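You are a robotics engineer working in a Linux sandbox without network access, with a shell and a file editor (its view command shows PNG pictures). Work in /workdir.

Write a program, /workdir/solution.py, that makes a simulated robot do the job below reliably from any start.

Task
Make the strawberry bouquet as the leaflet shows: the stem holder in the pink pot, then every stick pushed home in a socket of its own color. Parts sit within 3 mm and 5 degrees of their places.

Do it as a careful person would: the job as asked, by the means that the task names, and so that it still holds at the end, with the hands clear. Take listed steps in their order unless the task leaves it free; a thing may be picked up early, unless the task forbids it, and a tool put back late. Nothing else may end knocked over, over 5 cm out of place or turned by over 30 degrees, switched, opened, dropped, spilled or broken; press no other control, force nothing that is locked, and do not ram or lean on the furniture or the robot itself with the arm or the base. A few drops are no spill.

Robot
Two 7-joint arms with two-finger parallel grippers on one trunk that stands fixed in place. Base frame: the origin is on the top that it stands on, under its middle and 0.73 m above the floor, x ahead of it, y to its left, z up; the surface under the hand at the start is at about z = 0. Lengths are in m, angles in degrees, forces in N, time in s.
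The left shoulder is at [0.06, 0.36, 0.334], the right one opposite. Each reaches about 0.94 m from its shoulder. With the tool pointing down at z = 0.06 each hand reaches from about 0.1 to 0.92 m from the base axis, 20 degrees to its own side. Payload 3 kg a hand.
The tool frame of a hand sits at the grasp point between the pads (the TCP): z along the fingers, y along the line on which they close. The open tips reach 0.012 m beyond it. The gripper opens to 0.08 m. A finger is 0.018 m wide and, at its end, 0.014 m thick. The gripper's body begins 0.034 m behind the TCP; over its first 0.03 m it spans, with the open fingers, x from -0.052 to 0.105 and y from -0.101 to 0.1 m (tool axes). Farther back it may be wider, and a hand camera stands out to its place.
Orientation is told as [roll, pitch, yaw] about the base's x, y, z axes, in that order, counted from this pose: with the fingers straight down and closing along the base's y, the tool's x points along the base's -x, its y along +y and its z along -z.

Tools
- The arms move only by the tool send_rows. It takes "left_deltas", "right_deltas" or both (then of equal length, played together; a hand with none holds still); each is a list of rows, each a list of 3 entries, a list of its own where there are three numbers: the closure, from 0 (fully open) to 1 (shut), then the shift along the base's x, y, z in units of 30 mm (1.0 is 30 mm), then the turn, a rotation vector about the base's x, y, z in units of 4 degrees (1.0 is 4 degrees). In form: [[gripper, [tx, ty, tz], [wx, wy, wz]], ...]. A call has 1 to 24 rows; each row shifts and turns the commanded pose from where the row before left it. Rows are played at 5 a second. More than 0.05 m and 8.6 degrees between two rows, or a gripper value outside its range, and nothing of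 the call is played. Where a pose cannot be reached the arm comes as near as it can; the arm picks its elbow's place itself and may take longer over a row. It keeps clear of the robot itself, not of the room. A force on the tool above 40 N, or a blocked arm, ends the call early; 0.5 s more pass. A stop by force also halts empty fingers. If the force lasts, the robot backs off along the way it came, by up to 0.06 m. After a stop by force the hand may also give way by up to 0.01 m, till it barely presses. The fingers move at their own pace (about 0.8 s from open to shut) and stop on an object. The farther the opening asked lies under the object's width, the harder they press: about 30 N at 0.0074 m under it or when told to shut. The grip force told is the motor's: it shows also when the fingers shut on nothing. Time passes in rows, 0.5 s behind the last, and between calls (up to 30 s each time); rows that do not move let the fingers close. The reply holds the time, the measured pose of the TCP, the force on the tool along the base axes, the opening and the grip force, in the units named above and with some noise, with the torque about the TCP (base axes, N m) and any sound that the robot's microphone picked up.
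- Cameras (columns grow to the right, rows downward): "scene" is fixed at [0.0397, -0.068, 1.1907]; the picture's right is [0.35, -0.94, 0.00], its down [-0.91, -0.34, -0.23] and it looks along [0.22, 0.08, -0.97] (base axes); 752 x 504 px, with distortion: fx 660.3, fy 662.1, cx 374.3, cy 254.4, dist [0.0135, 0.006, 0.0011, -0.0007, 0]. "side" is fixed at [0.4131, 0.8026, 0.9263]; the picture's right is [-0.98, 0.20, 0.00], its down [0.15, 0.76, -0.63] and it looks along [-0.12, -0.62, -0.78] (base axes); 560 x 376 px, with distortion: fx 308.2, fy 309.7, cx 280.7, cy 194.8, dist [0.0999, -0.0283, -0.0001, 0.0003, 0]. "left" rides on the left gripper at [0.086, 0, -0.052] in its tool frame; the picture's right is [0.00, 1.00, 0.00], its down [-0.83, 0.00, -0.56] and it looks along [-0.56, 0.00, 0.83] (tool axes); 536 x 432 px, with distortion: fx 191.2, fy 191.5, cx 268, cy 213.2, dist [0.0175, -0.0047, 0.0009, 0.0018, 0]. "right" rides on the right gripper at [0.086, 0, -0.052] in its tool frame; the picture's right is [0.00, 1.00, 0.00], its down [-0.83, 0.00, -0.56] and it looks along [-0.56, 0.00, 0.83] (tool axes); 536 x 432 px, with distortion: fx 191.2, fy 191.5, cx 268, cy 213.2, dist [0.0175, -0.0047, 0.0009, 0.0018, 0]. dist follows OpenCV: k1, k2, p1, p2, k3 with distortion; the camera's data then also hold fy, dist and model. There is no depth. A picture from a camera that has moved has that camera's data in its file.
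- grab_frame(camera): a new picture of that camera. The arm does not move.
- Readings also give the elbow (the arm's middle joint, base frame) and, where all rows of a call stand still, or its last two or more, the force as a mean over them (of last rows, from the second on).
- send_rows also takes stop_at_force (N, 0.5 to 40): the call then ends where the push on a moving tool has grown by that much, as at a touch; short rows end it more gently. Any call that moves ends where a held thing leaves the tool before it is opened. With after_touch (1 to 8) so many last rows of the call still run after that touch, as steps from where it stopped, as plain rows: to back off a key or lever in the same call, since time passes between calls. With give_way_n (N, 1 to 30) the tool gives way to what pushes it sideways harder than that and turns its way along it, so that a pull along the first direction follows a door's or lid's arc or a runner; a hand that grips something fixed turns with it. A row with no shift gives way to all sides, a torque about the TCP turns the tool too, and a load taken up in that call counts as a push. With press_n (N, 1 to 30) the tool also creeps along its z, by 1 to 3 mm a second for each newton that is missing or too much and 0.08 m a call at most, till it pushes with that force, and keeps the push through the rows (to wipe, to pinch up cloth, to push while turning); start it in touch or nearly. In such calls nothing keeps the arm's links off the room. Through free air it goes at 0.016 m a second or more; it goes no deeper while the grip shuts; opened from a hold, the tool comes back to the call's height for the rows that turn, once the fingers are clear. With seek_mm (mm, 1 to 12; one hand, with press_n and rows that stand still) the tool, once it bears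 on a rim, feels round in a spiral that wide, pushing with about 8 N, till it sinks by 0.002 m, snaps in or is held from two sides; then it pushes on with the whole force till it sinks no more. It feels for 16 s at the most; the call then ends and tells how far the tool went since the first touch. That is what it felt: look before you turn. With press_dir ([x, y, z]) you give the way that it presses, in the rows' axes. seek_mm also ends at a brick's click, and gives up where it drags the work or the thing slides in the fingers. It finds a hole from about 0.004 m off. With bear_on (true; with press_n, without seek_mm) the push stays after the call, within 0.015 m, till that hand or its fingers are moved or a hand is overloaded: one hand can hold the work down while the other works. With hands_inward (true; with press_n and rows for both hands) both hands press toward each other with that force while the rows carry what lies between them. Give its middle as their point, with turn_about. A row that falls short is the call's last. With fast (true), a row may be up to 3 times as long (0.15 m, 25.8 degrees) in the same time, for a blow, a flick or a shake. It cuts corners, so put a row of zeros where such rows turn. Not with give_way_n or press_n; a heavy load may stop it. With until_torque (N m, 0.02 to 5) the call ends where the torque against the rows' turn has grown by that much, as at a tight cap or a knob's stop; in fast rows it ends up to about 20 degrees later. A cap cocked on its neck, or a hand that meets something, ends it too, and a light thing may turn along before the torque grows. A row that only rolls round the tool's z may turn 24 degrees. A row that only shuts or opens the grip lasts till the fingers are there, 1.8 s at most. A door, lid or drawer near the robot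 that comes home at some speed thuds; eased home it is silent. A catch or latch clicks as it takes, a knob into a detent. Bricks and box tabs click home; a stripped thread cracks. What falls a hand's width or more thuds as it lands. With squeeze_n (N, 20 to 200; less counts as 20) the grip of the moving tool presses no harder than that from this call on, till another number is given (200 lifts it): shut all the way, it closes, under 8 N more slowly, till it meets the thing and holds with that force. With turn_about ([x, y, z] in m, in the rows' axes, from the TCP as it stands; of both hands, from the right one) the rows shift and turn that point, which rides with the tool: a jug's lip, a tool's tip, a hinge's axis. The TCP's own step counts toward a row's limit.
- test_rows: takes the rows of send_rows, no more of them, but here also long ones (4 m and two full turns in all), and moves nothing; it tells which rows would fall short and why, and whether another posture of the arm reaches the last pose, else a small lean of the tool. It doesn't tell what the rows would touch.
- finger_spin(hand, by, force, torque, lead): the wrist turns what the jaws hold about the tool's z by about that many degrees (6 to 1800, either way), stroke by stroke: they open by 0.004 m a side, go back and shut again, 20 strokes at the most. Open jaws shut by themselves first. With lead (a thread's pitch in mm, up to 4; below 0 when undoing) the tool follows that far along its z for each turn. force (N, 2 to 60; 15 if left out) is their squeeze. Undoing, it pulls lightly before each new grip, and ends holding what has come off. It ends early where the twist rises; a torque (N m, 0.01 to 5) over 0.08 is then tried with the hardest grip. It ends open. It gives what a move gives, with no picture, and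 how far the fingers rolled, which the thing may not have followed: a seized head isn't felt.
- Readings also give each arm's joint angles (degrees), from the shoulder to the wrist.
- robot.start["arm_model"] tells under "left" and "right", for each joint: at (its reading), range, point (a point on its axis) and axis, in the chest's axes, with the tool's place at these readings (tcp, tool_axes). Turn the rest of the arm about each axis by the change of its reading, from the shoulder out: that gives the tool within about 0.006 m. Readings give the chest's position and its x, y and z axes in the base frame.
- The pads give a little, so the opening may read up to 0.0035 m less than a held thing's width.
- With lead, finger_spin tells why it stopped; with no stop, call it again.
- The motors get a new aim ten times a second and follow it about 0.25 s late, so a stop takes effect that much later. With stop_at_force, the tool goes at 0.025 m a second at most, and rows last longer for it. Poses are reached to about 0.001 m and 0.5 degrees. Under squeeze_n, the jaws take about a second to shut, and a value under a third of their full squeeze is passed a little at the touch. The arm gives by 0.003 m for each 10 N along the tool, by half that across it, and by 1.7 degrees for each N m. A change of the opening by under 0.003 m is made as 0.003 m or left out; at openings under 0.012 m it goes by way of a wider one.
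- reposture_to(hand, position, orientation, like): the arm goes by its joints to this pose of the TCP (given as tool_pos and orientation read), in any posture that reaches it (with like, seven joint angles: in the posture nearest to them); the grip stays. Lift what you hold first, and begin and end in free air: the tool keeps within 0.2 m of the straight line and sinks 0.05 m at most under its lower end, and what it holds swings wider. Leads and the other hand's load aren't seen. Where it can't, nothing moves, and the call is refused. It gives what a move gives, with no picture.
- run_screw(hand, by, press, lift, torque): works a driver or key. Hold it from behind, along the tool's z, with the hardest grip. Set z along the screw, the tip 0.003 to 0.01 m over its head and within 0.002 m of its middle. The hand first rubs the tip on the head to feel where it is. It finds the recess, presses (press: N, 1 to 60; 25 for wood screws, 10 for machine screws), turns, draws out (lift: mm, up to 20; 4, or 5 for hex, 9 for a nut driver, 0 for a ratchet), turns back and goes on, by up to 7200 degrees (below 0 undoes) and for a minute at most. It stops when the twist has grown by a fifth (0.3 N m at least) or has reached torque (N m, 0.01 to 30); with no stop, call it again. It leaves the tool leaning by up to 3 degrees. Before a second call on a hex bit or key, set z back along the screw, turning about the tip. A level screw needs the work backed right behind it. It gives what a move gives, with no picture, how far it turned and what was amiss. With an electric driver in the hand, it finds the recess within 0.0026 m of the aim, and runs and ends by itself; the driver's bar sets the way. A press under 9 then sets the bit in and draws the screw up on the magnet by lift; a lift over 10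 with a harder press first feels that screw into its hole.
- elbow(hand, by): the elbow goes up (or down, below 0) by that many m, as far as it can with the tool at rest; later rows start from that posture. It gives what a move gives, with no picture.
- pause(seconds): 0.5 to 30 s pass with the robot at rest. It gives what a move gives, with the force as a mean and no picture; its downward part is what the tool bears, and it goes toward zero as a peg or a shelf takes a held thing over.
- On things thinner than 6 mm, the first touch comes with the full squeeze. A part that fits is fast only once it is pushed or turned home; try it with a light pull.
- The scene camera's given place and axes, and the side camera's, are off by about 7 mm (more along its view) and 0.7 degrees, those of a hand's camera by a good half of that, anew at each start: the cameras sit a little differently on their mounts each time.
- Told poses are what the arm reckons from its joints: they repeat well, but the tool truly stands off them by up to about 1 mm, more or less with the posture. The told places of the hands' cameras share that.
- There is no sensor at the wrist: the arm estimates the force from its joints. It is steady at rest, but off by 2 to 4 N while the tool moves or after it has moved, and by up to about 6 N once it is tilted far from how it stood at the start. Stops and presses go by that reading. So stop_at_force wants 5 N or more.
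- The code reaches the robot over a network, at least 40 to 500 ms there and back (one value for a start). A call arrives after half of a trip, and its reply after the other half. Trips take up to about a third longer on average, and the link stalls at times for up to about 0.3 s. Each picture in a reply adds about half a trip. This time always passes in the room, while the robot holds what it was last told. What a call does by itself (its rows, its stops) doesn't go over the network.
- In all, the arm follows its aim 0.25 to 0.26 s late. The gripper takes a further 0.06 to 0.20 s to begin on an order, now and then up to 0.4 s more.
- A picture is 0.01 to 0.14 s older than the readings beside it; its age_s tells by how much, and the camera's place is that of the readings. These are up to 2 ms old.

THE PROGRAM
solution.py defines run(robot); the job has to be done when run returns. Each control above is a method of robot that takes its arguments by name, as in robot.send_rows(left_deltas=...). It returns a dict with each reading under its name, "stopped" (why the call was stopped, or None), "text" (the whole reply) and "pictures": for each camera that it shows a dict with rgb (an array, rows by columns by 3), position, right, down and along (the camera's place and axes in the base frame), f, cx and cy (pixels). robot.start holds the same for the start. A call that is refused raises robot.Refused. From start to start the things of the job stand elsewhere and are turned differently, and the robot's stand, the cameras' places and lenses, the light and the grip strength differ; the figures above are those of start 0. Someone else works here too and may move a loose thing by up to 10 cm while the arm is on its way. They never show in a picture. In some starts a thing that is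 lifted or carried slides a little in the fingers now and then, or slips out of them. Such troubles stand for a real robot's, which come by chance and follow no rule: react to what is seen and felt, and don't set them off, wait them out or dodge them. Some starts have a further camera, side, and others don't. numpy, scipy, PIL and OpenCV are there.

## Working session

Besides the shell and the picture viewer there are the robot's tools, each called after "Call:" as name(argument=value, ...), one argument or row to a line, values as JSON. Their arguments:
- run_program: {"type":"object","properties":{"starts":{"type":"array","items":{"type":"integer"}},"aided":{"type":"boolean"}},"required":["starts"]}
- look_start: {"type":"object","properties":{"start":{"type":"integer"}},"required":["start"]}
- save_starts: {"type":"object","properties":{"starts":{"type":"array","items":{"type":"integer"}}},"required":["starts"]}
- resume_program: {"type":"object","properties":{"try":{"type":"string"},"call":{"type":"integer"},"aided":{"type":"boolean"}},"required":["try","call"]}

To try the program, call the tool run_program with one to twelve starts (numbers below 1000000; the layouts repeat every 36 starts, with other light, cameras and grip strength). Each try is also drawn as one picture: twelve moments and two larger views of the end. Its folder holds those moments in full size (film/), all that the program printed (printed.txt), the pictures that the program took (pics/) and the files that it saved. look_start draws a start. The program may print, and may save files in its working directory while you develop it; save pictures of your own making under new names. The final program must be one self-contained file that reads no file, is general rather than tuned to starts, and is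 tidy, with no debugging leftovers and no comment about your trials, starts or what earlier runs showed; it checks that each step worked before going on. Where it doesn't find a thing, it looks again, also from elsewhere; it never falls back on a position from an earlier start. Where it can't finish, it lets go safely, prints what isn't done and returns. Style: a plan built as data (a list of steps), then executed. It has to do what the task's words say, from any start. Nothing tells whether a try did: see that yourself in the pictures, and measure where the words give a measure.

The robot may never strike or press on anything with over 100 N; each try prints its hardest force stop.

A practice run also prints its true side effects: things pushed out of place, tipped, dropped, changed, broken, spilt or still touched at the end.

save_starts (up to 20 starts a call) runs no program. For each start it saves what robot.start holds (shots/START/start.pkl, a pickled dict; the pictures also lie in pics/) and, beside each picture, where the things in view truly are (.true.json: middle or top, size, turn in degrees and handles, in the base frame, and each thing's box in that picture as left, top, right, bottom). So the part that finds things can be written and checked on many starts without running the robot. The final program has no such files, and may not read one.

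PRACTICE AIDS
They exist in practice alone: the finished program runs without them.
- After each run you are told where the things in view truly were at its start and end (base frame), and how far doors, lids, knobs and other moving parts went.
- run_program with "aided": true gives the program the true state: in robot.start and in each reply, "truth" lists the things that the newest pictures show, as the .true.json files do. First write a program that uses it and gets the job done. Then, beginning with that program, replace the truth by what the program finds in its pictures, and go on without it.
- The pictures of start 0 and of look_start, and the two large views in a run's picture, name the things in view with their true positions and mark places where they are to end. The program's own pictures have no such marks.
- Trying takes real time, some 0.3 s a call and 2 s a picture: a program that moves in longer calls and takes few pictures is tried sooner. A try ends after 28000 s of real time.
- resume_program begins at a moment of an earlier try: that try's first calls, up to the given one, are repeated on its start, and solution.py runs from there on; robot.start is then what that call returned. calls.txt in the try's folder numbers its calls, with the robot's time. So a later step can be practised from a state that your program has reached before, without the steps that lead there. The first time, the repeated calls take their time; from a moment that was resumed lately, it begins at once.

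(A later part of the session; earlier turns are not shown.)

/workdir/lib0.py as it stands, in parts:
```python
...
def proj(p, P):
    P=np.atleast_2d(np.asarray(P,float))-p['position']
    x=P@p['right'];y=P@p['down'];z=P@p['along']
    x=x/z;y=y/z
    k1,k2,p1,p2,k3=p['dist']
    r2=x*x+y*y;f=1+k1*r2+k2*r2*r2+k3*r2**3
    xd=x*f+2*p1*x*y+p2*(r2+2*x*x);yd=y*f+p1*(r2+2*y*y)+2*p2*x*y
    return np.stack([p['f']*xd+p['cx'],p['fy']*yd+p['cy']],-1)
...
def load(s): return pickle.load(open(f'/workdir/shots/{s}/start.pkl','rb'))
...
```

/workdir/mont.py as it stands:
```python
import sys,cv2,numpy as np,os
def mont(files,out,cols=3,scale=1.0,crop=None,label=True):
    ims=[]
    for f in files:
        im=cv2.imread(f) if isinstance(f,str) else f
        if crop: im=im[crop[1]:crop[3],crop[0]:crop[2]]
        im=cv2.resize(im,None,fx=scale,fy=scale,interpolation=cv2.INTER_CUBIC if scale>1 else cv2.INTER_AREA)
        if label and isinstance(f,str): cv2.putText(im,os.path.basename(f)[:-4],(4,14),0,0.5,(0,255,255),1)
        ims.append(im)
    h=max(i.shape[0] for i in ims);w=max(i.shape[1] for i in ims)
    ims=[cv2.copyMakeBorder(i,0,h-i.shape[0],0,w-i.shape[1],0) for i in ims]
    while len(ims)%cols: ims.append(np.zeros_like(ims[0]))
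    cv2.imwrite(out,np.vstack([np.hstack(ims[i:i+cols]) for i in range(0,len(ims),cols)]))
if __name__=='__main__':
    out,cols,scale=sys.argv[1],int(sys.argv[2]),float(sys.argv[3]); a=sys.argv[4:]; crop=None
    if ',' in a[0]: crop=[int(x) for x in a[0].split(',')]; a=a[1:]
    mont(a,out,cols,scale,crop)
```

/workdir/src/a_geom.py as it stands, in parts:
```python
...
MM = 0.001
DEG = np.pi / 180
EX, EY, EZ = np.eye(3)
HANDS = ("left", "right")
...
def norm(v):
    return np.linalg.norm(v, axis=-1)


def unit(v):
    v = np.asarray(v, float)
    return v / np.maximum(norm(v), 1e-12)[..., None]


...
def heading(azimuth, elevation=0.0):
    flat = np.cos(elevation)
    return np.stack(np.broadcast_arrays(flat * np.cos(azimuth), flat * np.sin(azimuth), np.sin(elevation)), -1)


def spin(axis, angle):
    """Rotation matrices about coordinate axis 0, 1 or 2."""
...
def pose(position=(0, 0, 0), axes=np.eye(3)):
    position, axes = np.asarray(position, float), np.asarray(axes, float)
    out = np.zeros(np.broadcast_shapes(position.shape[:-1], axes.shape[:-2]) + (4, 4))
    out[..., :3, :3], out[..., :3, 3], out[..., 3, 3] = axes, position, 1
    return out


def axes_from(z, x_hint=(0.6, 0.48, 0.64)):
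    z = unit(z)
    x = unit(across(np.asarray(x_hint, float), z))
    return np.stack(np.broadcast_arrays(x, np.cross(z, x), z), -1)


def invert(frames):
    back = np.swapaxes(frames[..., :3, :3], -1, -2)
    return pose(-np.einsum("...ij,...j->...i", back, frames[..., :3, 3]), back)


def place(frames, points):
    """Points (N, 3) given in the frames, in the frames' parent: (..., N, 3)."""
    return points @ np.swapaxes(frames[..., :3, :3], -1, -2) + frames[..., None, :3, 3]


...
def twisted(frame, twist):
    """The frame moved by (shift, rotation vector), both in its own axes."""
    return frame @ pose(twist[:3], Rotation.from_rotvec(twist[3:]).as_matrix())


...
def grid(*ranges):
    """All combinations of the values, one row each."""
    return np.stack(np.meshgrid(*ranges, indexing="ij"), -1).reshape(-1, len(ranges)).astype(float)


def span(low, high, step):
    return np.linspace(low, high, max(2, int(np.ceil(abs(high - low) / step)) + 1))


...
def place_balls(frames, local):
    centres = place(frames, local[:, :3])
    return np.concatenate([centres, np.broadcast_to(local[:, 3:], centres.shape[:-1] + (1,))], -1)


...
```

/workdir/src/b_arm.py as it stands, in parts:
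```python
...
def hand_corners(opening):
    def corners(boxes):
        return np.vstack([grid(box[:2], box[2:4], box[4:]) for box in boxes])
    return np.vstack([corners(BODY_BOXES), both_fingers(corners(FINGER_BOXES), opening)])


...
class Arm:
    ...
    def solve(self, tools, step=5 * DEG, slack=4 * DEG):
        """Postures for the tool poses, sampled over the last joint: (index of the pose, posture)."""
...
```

View /workdir/v/a.png

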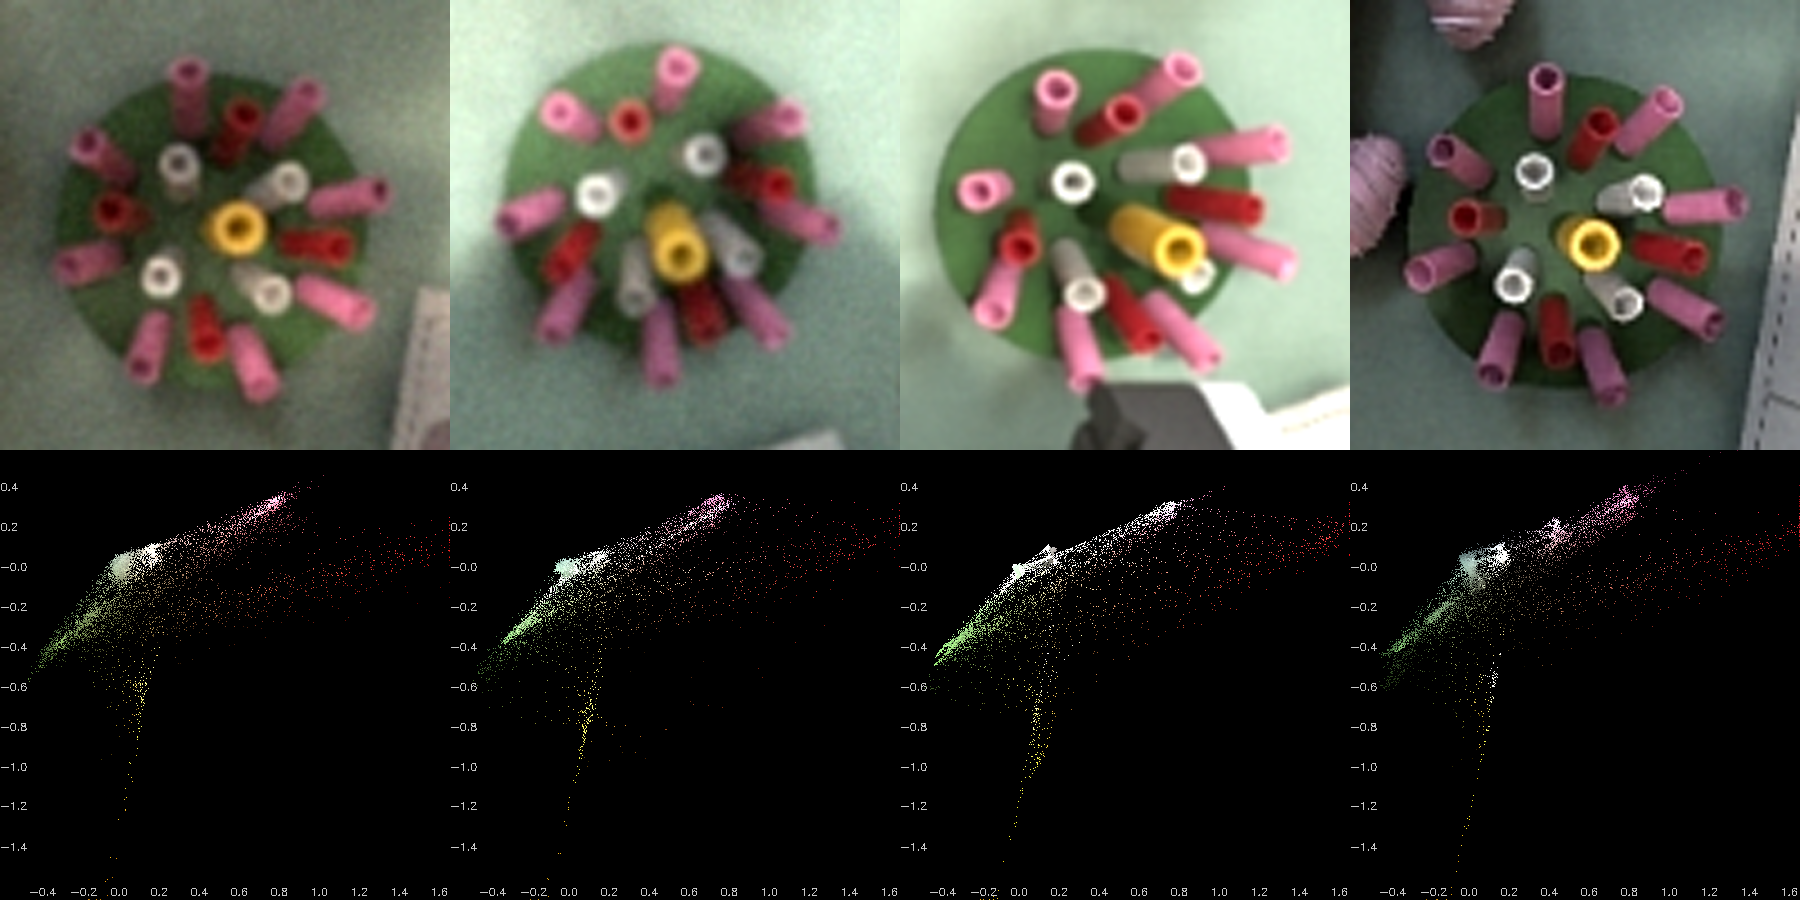

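```bash
cd /workdir && cat > src/c_things.py <<'E'
# ---------------------------------------------------------------------------- the things

@dataclass(eq=False)
class Solid:
    """A convex part of one colour, given by points that span it."""
    points: np.ndarray
    colour: str


@dataclass(eq=False)
class Thing:
    """Something with a pose.  leeway says how far a fit may move it, along and about its own axes."""
    frame: np.ndarray
    leeway: np.ndarray
    solids: tuple = ()
    filling: np.ndarray = None
    shaft = None

    @property
    def position(self):
        return self.frame[:3, 3]

    @property
    def axis(self):
        return self.frame[:3, 2]

    def balls(self):
        return place_balls(self.frame, self.filling)


def leeway(shift_mm, turn_deg):
    return np.concatenate([np.broadcast_to(shift_mm, 3) * MM, np.broadcast_to(turn_deg, 3) * DEG])


def rings(profile, count=24):
    """Points of a body of revolution, from its (radius, height) pairs."""
    around = heading(np.arange(count) * 2 * np.pi / count)
    return np.vstack([around * radius + EZ * height for radius, height in profile])


def ring_of_balls(radius, height, size):
    return balls(rings([(radius, height)], max(1, int(2 * np.pi * radius / (0.8 * size)))), size)


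SLIDING = leeway([8, 8, 0.01], [0.01, 0.01, 6])
SHAFT_RADIUS = 2 * MM
SOCKET_DEPTH = 27 * MM
HOLDER_SEAT = 50 * MM
HOLDER_RADIUS = 54.5 * MM
POT_RIM = (66 * MM, 76 * MM)
RACK_HEIGHT = 30 * MM
RACK_SIZES = ((0.12, 0.24), (0.18, 0.18))
LEAFLET_WIDTH, LEAFLET_DEPTH, LEAFLET_HEIGHT = 0.42, 0.14, 0.25

BERRY = rings(np.array([(4, 25), (8.5, 20), (12.5, 12), (16, 4), (17, -1), (16, -6), (12, -10), (6, -12)]) * MM)
BERRY_FILLING = np.array([[0, 0, 0, 17], [0, 0, 9, 13.5], [0, 0, 18, 8.5], [0, 0, -13, 10]]) * MM
HEART = np.array([[side * x, y, z] for x, z in [(0, -18), (16, -1), (18, 5), (16, 11), (10, 14)]
                  for side in (-1, 1) for y in (-6, 6)]) * MM
HEART_FILLING = balls(np.array([[x, 0, z] for x, z in [(-12, 7), (-7, 8), (0, 6), (7, 8), (12, 7), (-10, 1),
                                                       (10, 1), (-5, -4), (5, -4), (0, -11)]]) * MM, 7.5 * MM)


@dataclass(eq=False)
class Kind:
    """A kind of stick, with the ring of sockets that takes it."""
    name: str
    count: int
    length: float  # from the middle of the head to the tip
    colour: str
    socket_colour: str
    ring: float  # radius on which the sockets' mouths lie
    height: float
    lean: float
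    first_azimuth: float
    tube: float = 5.3 * MM
    flat: bool = False

    @property
    def thickness(self):
        return 12 * MM if self.flat else 34 * MM

    def mouths(self):
        """Frames of the sockets' mouths on the holder: z points out of the socket, y away from the middle."""
        azimuths = self.first_azimuth + np.arange(self.count) * 2 * np.pi / self.count
        return pose(heading(azimuths) * self.ring + EZ * self.height,
                    spin(2, azimuths - np.pi / 2) @ spin(0, -self.lean))


# In the order of the leaflet.
KINDS = (Kind("gold strawberry", 1, 117 * MM, "gold", "gold", 0, 55 * MM, 0, 0, tube=7 * MM),
         Kind("white strawberry", 4, 117 * MM, "white", "white", 25.4 * MM, 32 * MM, 17 * DEG, 45 * DEG),
         Kind("chocolate heart", 4, 142 * MM, "red", "red", 36.1 * MM, 31.5 * MM, 22 * DEG, 0, flat=True),
         Kind("pink strawberry", 8, 89 * MM, "pink", "rose", 50.2 * MM, 30.5 * MM, 32 * DEG, 22.5 * DEG))
SOCKETS = [(kind, mouth) for kind in KINDS for mouth in kind.mouths()]


class Stick(Thing):
    """Its frame sits in the head, with z from the tip to the head and y square to a heart's faces."""

    def __init__(self, kind, frame):
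        neck = 18 * MM
        self.kind, self.socket, self.racked = kind, None, False
        self.head = HEART_FILLING if kind.flat else BERRY_FILLING
        stem = balls(np.outer(span(-neck, -kind.length, 5 * MM), EZ), SHAFT_RADIUS + 0.5 * MM)
        super().__init__(frame, leeway(6, [8, 8, 20 if kind.flat else 0.01]),
                         (Solid(HEART if kind.flat else BERRY, kind.colour),), np.vstack([self.head, stem]))

    @property
    def shaft(self):
        """The stretch of the shaft that shows, as distances from the head."""
        return 24 * MM, self.kind.length - (SOCKET_DEPTH if self.racked or self.socket is not None else 0)

    @property
    def tip(self):
        return self.position - self.axis * self.kind.length


def make_holder(frame):
    solids = [Solid(rings([(HOLDER_RADIUS, 0), (HOLDER_RADIUS, 5 * MM)], 48), "leaf")]
    filling = [ring_of_balls(radius * MM, 2 * MM, 6 * MM) for radius in (50, 38, 24, 10)]
    for kind, mouth in SOCKETS:
        length = (kind.height - 5 * MM) / np.cos(kind.lean)
        solids.append(Solid(place(mouth, rings([(kind.tube, 0), (kind.tube, -length)], 16)), kind.socket_colour))
        filling.append(place_balls(mouth, balls(np.outer(span(-3 * MM, -length, 6 * MM), EZ), kind.tube + 0.5 * MM)))
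    return Thing(frame, SLIDING, tuple(solids), np.vstack(filling))


def make_pot(frame):
    radius, height = POT_RIM
    filling = [ring_of_balls(radius - 4 * MM, height - 4 * MM, 5 * MM)]
    filling += [ring_of_balls(radius * wide - 12 * MM, height * high, 12 * MM)
                for wide, high in ((0.96, 0.7), (0.91, 0.45), (0.86, 0.18))]
    return Thing(frame, SLIDING, (Solid(rings([POT_RIM], 60), "pink"),), np.vstack(filling))


def make_rack(frame, size):
    x, y = np.array(size) / 2
    edge, bulk = 4 * MM, 12 * MM
    outline = np.vstack([grid(span(edge - x, x - edge, edge * 1.5), [edge - y, y - edge], [RACK_HEIGHT - edge]),
                         grid([edge - x, x - edge], span(edge - y, y - edge, edge * 1.5), [RACK_HEIGHT - edge])])
    inside = grid(span(bulk - x, x - bulk, bulk * 1.2), span(bulk - y, y - bulk, bulk * 1.2), [RACK_HEIGHT - bulk])
    return Thing(frame, SLIDING, (Solid(grid([-x, x], [-y, y], [0, RACK_HEIGHT]), "wood"),),
                 np.vstack([balls(outline, edge + MM), balls(inside, bulk + MM)]))


def make_leaflet(frame):
    """Its frame sits in the middle of its foot, with x toward its back."""
    y, top = LEAFLET_WIDTH / 2, np.array([LEAFLET_DEPTH, 0, LEAFLET_HEIGHT])
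    behind = unit([LEAFLET_HEIGHT, 0, -LEAFLET_DEPTH])

    def sheet(shares, widths, size):
        share, width = grid(shares, widths).T
        return balls(np.outer(share, top) + np.outer(width, EY) + behind * size * 0.8, size)

    filling = [sheet(span(0.06, 0.94, 0.07), span(0.02 - y, y - 0.02, 0.02), 0.02),
               sheet([0, 1], span(-y, y, 0.01), 0.007), sheet(span(0, 1, 0.035), [-y, y], 0.007),
               balls(grid([LEAFLET_DEPTH], span(0.03 - y, y - 0.03, 0.04), span(0.03, 0.18, 0.04)), 0.03)]
    corners = np.array([end + side * y * EY for end in (0 * top, top) for side in (-1, 1)])
    return Thing(frame, SLIDING, (Solid(corners, "white"),), np.vstack(filling))


E
cat > src/d_view.py <<'E'
# ---------------------------------------------------------------------------- pictures

# Colours as log-chroma (rose, blue) relative to the table's green, and their spreads.
COLOURS = {"table": (0, 0, 0.035, 0.07), "leaf": (-0.30, -0.35, 0.12, 0.14), "white": (0.18, 0.07, 0.04, 0.06),
           "gold": (0.15, -0.50, 0.055, 0.25), "wood": (0.30, -0.22, 0.04, 0.11), "pink": (0.42, 0.16, 0.07, 0.06),
           "rose": (0.74, 0.28, 0.14, 0.08), "red": (1.25, 0.03, 0.30, 0.14)}
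SHADE = {name: index for index, name in enumerate(COLOURS)}
PALETTE = np.array(list(COLOURS.values()), np.float32)


def colour_shares(tones):
    """From (..., rose, blue, log brightness), the likelihood of each of the colours."""
    grain = (1.5 * np.exp(-tones[..., 2:])) ** 2
    misfit = sum((tones[..., i:i + 1] - PALETTE[:, i]) ** 2 / (PALETTE[:, i + 2] ** 2 + grain) for i in (0, 1))
    likely = 1 / (1 + misfit / 6) ** 4
    return likely / (likely.sum(-1, keepdims=True) + 0.01)


def sample(image, pixels):
    """The image between its pixels; zero outside."""
    flat = np.clip(pixels.reshape(-1, 2), -9, 9999).astype(np.float32)
    rows = np.resize(flat, (len(flat) // 1024 + 1, 1024, 2)) if len(flat) else np.zeros((1, 1, 2), np.float32)
    values = cv2.remap(image, rows, None, cv2.INTER_LINEAR).reshape((-1,) + image.shape[2:])
    return values[:len(flat)].reshape(pixels.shape[:-1] + image.shape[2:])


def ridge(middle, one_side, other_side):
    """How much a spot looks like a pale thin line between its two neighbours."""
    one, two = middle - one_side, middle - other_side
    peak = np.where(one * two > 0, np.sign(one) * np.minimum(np.abs(one), np.abs(two)), 0)
    to_white = PALETTE[SHADE["white"], :2] - (one_side + other_side)[..., :2] / 2
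    paler = (peak[..., :2] * to_white).sum(-1) / (norm(to_white) + 0.05)
    return np.maximum(np.maximum(peak[..., 2], 0.3 * peak[..., 2]) + 3 * paler, 0)


class Camera(Thing):
    """Its frame is the correction to its told place; it also remembers how it shows the table's green."""

    def __init__(self):
        super().__init__(pose(), leeway(4, 0.5))
        self.green = np.array([-0.13, -0.14], np.float32)

    def balance(self, tones):
        some = tones[::4, ::4].reshape(-1, 3)
        some = some[some[:, 2] > 3.8, :2]
        for _ in range(3):
            near = some[(np.abs(some - self.green) < [0.07, 0.16]).all(1)]
            self.green = ((near.sum(0) + 300 * self.green) / (len(near) + 300)).astype(np.float32)
        tones[..., :2] -= self.green


class View:
    """A picture, freed of distortion, and where it was taken from."""

    def __init__(self, picture, camera):
        self.camera, self.wobble = camera, Thing(pose(), leeway(0.7, 0.1))
        axes = np.array([picture[key] for key in ("right", "down", "along")]).T
        self.told = pose(picture["position"], Rotation.from_matrix(axes).as_matrix())
        self.focus = np.array([picture["f"], picture.get("fy", picture["f"])])
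        self.centre = np.array([picture["cx"], picture["cy"]])
        self.lens = np.array([[self.focus[0], 0, self.centre[0]], [0, self.focus[1], self.centre[1]], [0, 0, 1]])
        rgb = np.asarray(picture["rgb"], np.float32)
        maps = cv2.initUndistortRectifyMap(self.lens, np.array(picture.get("dist", np.zeros(5)), float), None,
                                           self.lens, rgb.shape[1::-1], cv2.CV_32FC1)
        rgb = cv2.GaussianBlur(cv2.remap(rgb, *maps, cv2.INTER_CUBIC), (0, 0), 0.7)
        red, green, blue = np.moveaxis(np.log(np.maximum(rgb, 0) + 4), -1, 0)
        self.tones = np.dstack([red - green + (blue - green) / 3, blue - green, (red + green + blue) / 3])
        camera.balance(self.tones)
        self.open = cv2.erode(cv2.remap(np.ones(rgb.shape[:2], np.float32), *maps, cv2.INTER_NEAREST),
                              np.ones((5, 5)), borderValue=0)

    @property
    def frame(self):
        return self.told @ self.camera.frame @ self.wobble.frame

    @cached_property
    def shares(self):
        return colour_shares(self.tones)

    @cached_property
    def ridges(self):
        def moved(step):
            return cv2.warpAffine(self.tones, np.column_stack([np.eye(2), step]), self.open.shape[::-1])
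        steps = [width * heading(angle)[:2] for width in (3, 6) for angle in np.arange(4) * np.pi / 4]
        strength = np.max([ridge(self.tones, moved(step), moved(-step)) for step in steps], 0)
        return cv2.GaussianBlur(cv2.dilate(np.minimum(strength / 0.25, 1).astype(np.float32), np.ones((2, 2))), (0, 0), 1)

    def project(self, points):
        """Pixels and depths of points; those behind the camera land far outside the picture."""
        frame = self.frame
        local = (points - frame[:3, 3]) @ frame[:3, :3]
        depth = np.maximum(local[..., 2], 1e-4)
        return local[..., :2] / depth[..., None] * self.focus + self.centre, depth

    def paint(self, mask, points, grow=0):
        """Clears the mask where the convex body spanned by the points is seen."""
        pixels, depth = self.project(points)
        if (depth > 0.01).sum() > 2:
            hull = cv2.convexHull(np.round(pixels[depth > 0.01]).astype(np.int32))
            cv2.fillConvexPoly(mask, hull, 0)
            if grow:
                cv2.polylines(mask, [hull], True, 0, 2 * grow)

    def paint_balls(self, mask, some, grow=0.0):
        octagon = rings([(1, 0)], 8)
        for ball in some[self.project(some[:, :3])[1] > some[:, 3] + 0.01]:
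            self.paint(mask, ball[:3] + octagon @ axes_from(ball[:3] - self.frame[:3, 3]).T * (ball[3] + grow) * 1.08)

    def hide_gripper(self, opening):
        tool = self.told @ invert(CAMERA_MOUNT)
        corners = hand_corners(opening)[8 * len(BODY_BOXES):]
        for points in corners.reshape(-1, 8, 3):
            self.paint(self.open, place(tool, points), 6)
        self.open[int(self.project(place(tool, np.array([[21, 0, -34]]) * MM))[0][0, 1]) - 8:] = 0


def fuse(views, points, look, masks=None, doubt=0.3):
    """The mean of look(view, pixels) over the views that show the points; near views count more."""
    total, count = 0, doubt
    for view, mask in zip(views, masks or [view.open for view in views]):
        pixels, _ = view.project(points)
        weight = sample(mask, pixels) / (1 + (norm(points - view.frame[:3, 3]) / 0.45) ** 4)
        values = look(view, pixels)
        weight = weight.reshape(weight.shape + (1,) * (values.ndim - weight.ndim))
        total, count = total + weight * values, count + weight
    return total / count


# ---------------------------------------------------------------------------- fitting things to pictures

def outline(view, thing, solid, spacing=4.0):
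    """Points on the solid's outline, in the thing's frame, and the outward normals in the picture."""
    pixels, depth = view.project(place(thing.frame, solid.points))
    if depth.min() < 0.02 or (pixels.min(0) > view.open.shape[::-1]).any() or (pixels.max(0) < 0).any():
        return np.zeros((0, 3)), np.zeros((0, 2))
    hull = cv2.convexHull(pixels.astype(np.float32), returnPoints=False)[:, 0]
    after = np.roll(hull, -1)
    sides = pixels[after] - pixels[hull]
    ends = np.cumsum(norm(sides))
    count = int(np.clip(ends[-1] / spacing, 8, 80))
    along = (np.arange(count) + 0.5) * ends[-1] / count
    side = np.searchsorted(ends, along)
    share = (1 - (ends[side] - along) / norm(sides)[side])[:, None]
    share = share / depth[after[side], None] / (share / depth[after[side], None] + (1 - share) / depth[hull[side], None])
    points = solid.points[hull[side]] * (1 - share) + solid.points[after[side]] * share
    return points, unit(sides[side])[:, ::-1] * [1, -1]


def best_offsets(strength, steps, reach):
    """Where each row of responses peaks, and how much it is to be trusted."""
    peak = np.argmax(strength * np.exp(-0.5 * (steps / reach) ** 2), 1)
    near = np.abs(steps - steps[peak, None]) < 2.1
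    top = (strength * near).max(1, keepdims=True)
    weights = np.maximum(strength - 0.4 * top, 0) * near + 1e-9
    return (weights * steps).sum(1) / weights.sum(1), top[:, 0] ** 2 / (top[:, 0] ** 2 + 0.1 ** 2)


def find_edges(view, pixels, normals, shades, reach):
    """Looks along the normals for the place where the colour ends."""
    steps = np.arange(-int(1.5 * reach) - 4, int(1.5 * reach) + 5.0)
    spots = pixels[:, None] + normals[:, None] * steps[:, None]
    tones = sample(view.tones, spots)
    inside = np.take_along_axis(colour_shares(tones), shades[:, None, None], 2)[..., 0]
    change = norm((tones[:, 4:-2] - tones[:, 2:-4]) * [2.5, 1.5, 0.7])
    ends = np.maximum(inside[:, :-6] + inside[:, 1:-5] - inside[:, 5:-1] - inside[:, 6:], 0) / 2
    shown = sample(view.open, spots)
    return best_offsets(change * ends * shown[:, :-6] * shown[:, 6:], steps[3:-3], reach)


def shaft_strength(view, spots, sideways):
    return ridge(*sample(view.tones, np.array([spots, spots + sideways, spots - sideways]))) * sample(view.open, spots)


def sight_shaft(view, stick, reach):
    """Sightings of the shaft's middle line and, where it is free, of its tip."""
    points = np.outer(-span(*stick.shaft, 4 * MM), EZ)
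    pixels, depth = view.project(place(stick.frame, points))
    if depth.min() < 0.02 or norm(pixels[-1] - pixels[0]) < 10:
        return []
    along = unit(pixels[-1] - pixels[0])
    normal = along[::-1] * [1, -1]
    sideways = (1.2 * SHAFT_RADIUS * view.focus[0] / depth + 2)[:, None, None] * normal
    steps = np.arange(-int(1.5 * reach) - 1, int(1.5 * reach) + 1.1, 0.5)
    offsets, trust = best_offsets(shaft_strength(view, pixels[:, None] + normal * steps[:, None], sideways), steps, reach)
    weight = min(1, norm(pixels[-1] - pixels[0]) / len(points) / 2)
    found = [(points[:-1], np.tile(normal, (len(points) - 1, 1)), offsets[:-1], trust[:-1], 2 * weight)]
    if stick.shaft[1] == stick.kind.length:
        steps = np.arange(-int(3 * reach) - 5, int(3 * reach) + 6.0)
        spots = pixels[-1] + along * steps[:, None] + normal * np.median(offsets[-5:-1])
        line = shaft_strength(view, spots, sideways[-1])
        drop = np.maximum(line[2:-4] - line[4:-2], 0) * np.maximum(1 - 2 * line[6:] / (line[:-6] + 1e-6), 0)
        drop *= sample(view.open, spots[6:])
        found.append((points[-1:], along[None], *best_offsets(1.5 * drop[None], steps[3:-3], 2 * reach), 3))
    return found


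def sight(view, thing, reach):
    """Compares a thing with a picture: (points, normals, offsets in pixels, trust, weight)."""
    outlines = [outline(view, thing, solid) for solid in thing.solids]
    points, normals = (np.vstack(part) for part in zip(*outlines))
    shades = np.repeat([SHADE[solid.colour] for solid in thing.solids], [len(part) for part, _ in outlines])
    found = [(points, normals, *find_edges(view, view.project(place(thing.frame, points))[0], normals, shades, reach), 1)]
    found += sight_shaft(view, thing, reach) if thing.shaft else []
    points, normals, offsets, trust = (np.concatenate(part) for part in list(zip(*found))[:4])
    return points, normals, offsets, trust, np.concatenate([np.full(len(part[0]), part[4]) for part in found])


def fit(things, views, reaches=(5, 3, 2, 1.5), loose=None):
    """Moves the loose ones among things, cameras and wobbles until the outlines match the pictures."""
    loose = list(things) if loose is None else loose
    first = [item.frame for item in loose]
    block = {item: np.arange(6) + 6 * i for i, item in enumerate(loose)}
    stiffness = np.concatenate([item.leeway for item in loose]) ** -2.0
    twists = np.zeros(len(stiffness))
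    for reach in reaches:
        terms = []
        for view, thing in itertools.product(views, things):
            points, normals, offsets, trust, weight = sight(view, thing, reach)
            in_camera = invert(view.frame) @ thing.frame
            local = place(in_camera, points)
            pull = normals * view.focus / local[:, 2:]
            pull = np.column_stack([pull, -(pull * local[:, :2]).sum(1) / local[:, 2]])
            own = pull @ in_camera[:3, :3]
            slopes = {thing: np.hstack([own, np.cross(points, own)])}
            slopes[view.camera] = slopes[view.wobble] = -np.hstack([pull, np.cross(local, pull)])
            slopes = {item: slope for item, slope in slopes.items() if item in block}
            if slopes and trust.sum() > 1:
                terms.append((np.concatenate([block[item] for item in slopes]), np.hstack(list(slopes.values())),
                              offsets, trust * weight))
        step = np.zeros(len(twists))
        for scale in (reach, reach / 2, reach / 3):
            matrix, vector = np.diag(stiffness), -stiffness * twists
            for columns, slope, offsets, weight in terms:
                weighted = slope.T * weight / (1 + ((offsets - slope @ step[columns]) / max(scale, 0.6)) ** 2)
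                matrix[np.ix_(columns, columns)] += weighted @ slope
                vector[columns] += weighted @ offsets
            step = np.linalg.solve(matrix, vector)
        twists += step
        for item, frame in zip(loose, first):
            item.frame = twisted(frame, twists[block[item]])


E
cat > dev/env.py <<'E'
import sys,time,pickle,glob; sys.path.insert(0,'/workdir')
from lib0 import truth
from mont import mont
for _f in sorted(glob.glob('/workdir/src/*.py')): exec(compile(open(_f).read(),_f,'exec'))
np.set_printoptions(precision=3,suppress=True,linewidth=170)
def survey_views(k):
    st,out=pickle.load(open(f'/workdir/data/{k}.pkl','rb'))
    cams={h:Camera() for h in('left','right','scene','side')}; V=[]
    arms={h:Arm(h,st) for h in HANDS}
    for h,p,r in out:
        v=View(p,cams[h]); v.rgb=cv2.undistort(p['rgb'],v.lens,p['dist']); v.name=h
        if h in HANDS:
            v.hide_gripper(r[h+'_opening'])
            for a in arms.values():
                b=a.balls(np.array(r[a.name+'_joint angles'])*DEG*a.sense,.08)
                v.paint_balls(v.open,b if a.name!=h else b[:15])
            v.paint_balls(v.open,POLE)
        V.append(v)
    return st,[v for v in V if v.name in HANDS],cams,[v for v in V if v.name not in HANDS]
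def draw(v,things,scale=2,reach=2,gain=1.3):
    im=cv2.resize(np.clip(v.rgb[...,::-1]*gain*(.6+.4*v.open[...,None]),0,255).astype('u1'),None,fx=scale,fy=scale,interpolation=cv2.INTER_CUBIC)
    for t in things:
        P,N,o,tr,w=sight(v,t,reach); px=v.project(place(t.frame,P))[0]
        for p,n,oo,x in zip(px,N,o,tr):
            q=np.clip((p+.5)*scale-.5,-999,9999).round().astype(int)
            cv2.circle(im,(int(q[0]),int(q[1])),1 if scale>1.5 else 0,(0,255,0) if x>.5 and abs(oo)<1 else (0,255,255) if x>.5 else (255,60,0),-1)
    return im
E
cat > /tmp/t.py <<'E'
exec(open('/workdir/dev/env.py').read())
ims=[]
for k in (2,5,8,12):
    t=time.time();st,V,cams,_=survey_views(k);print(time.time()-t)
    X,Y=np.meshgrid(np.arange(.85,-.1,-.004),np.arange(1.0,-.85,-.004),indexing='ij');P=np.dstack([X,Y,0*X])
    im=fuse(V,P,lambda v,px:sample(v.rgb.astype('f'),px),doubt=.01)
    t=time.time();sh=fuse(V,P,lambda v,px:sample(v.shares,px),doubt=.01);print(time.time()-t)
    pal=np.array([[0,160,0],[0,60,0],[255,255,255],[0,220,255],[0,80,150],[220,150,255],[200,0,255],[0,0,255]],'f')
    ims+=[np.clip(im[...,::-1]*1.3,0,255).astype('u1'),(sh@pal).astype('u1')]
    if k==5: a=[(V[i].shares@pal*(.5+.5*V[i].open[...,None])).astype('u1') for i in(9,6)]+[cv2.cvtColor((V[9].ridges*255).astype('u1'),cv2.COLOR_GRAY2BGR)]
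A=np.vstack([np.hstack(ims[:4]),np.hstack(ims[4:])]);B=np.hstack(a)
mont([A,B],'v/a.png',1)
E
python3 /tmp/t.py
```

```text
0.3033418655395508
0.43770265579223633
0.2679426670074463
0.3406355381011963
0.23372817039489746
0.3775782585144043
0.22674942016601562
0.3434793949127197
```

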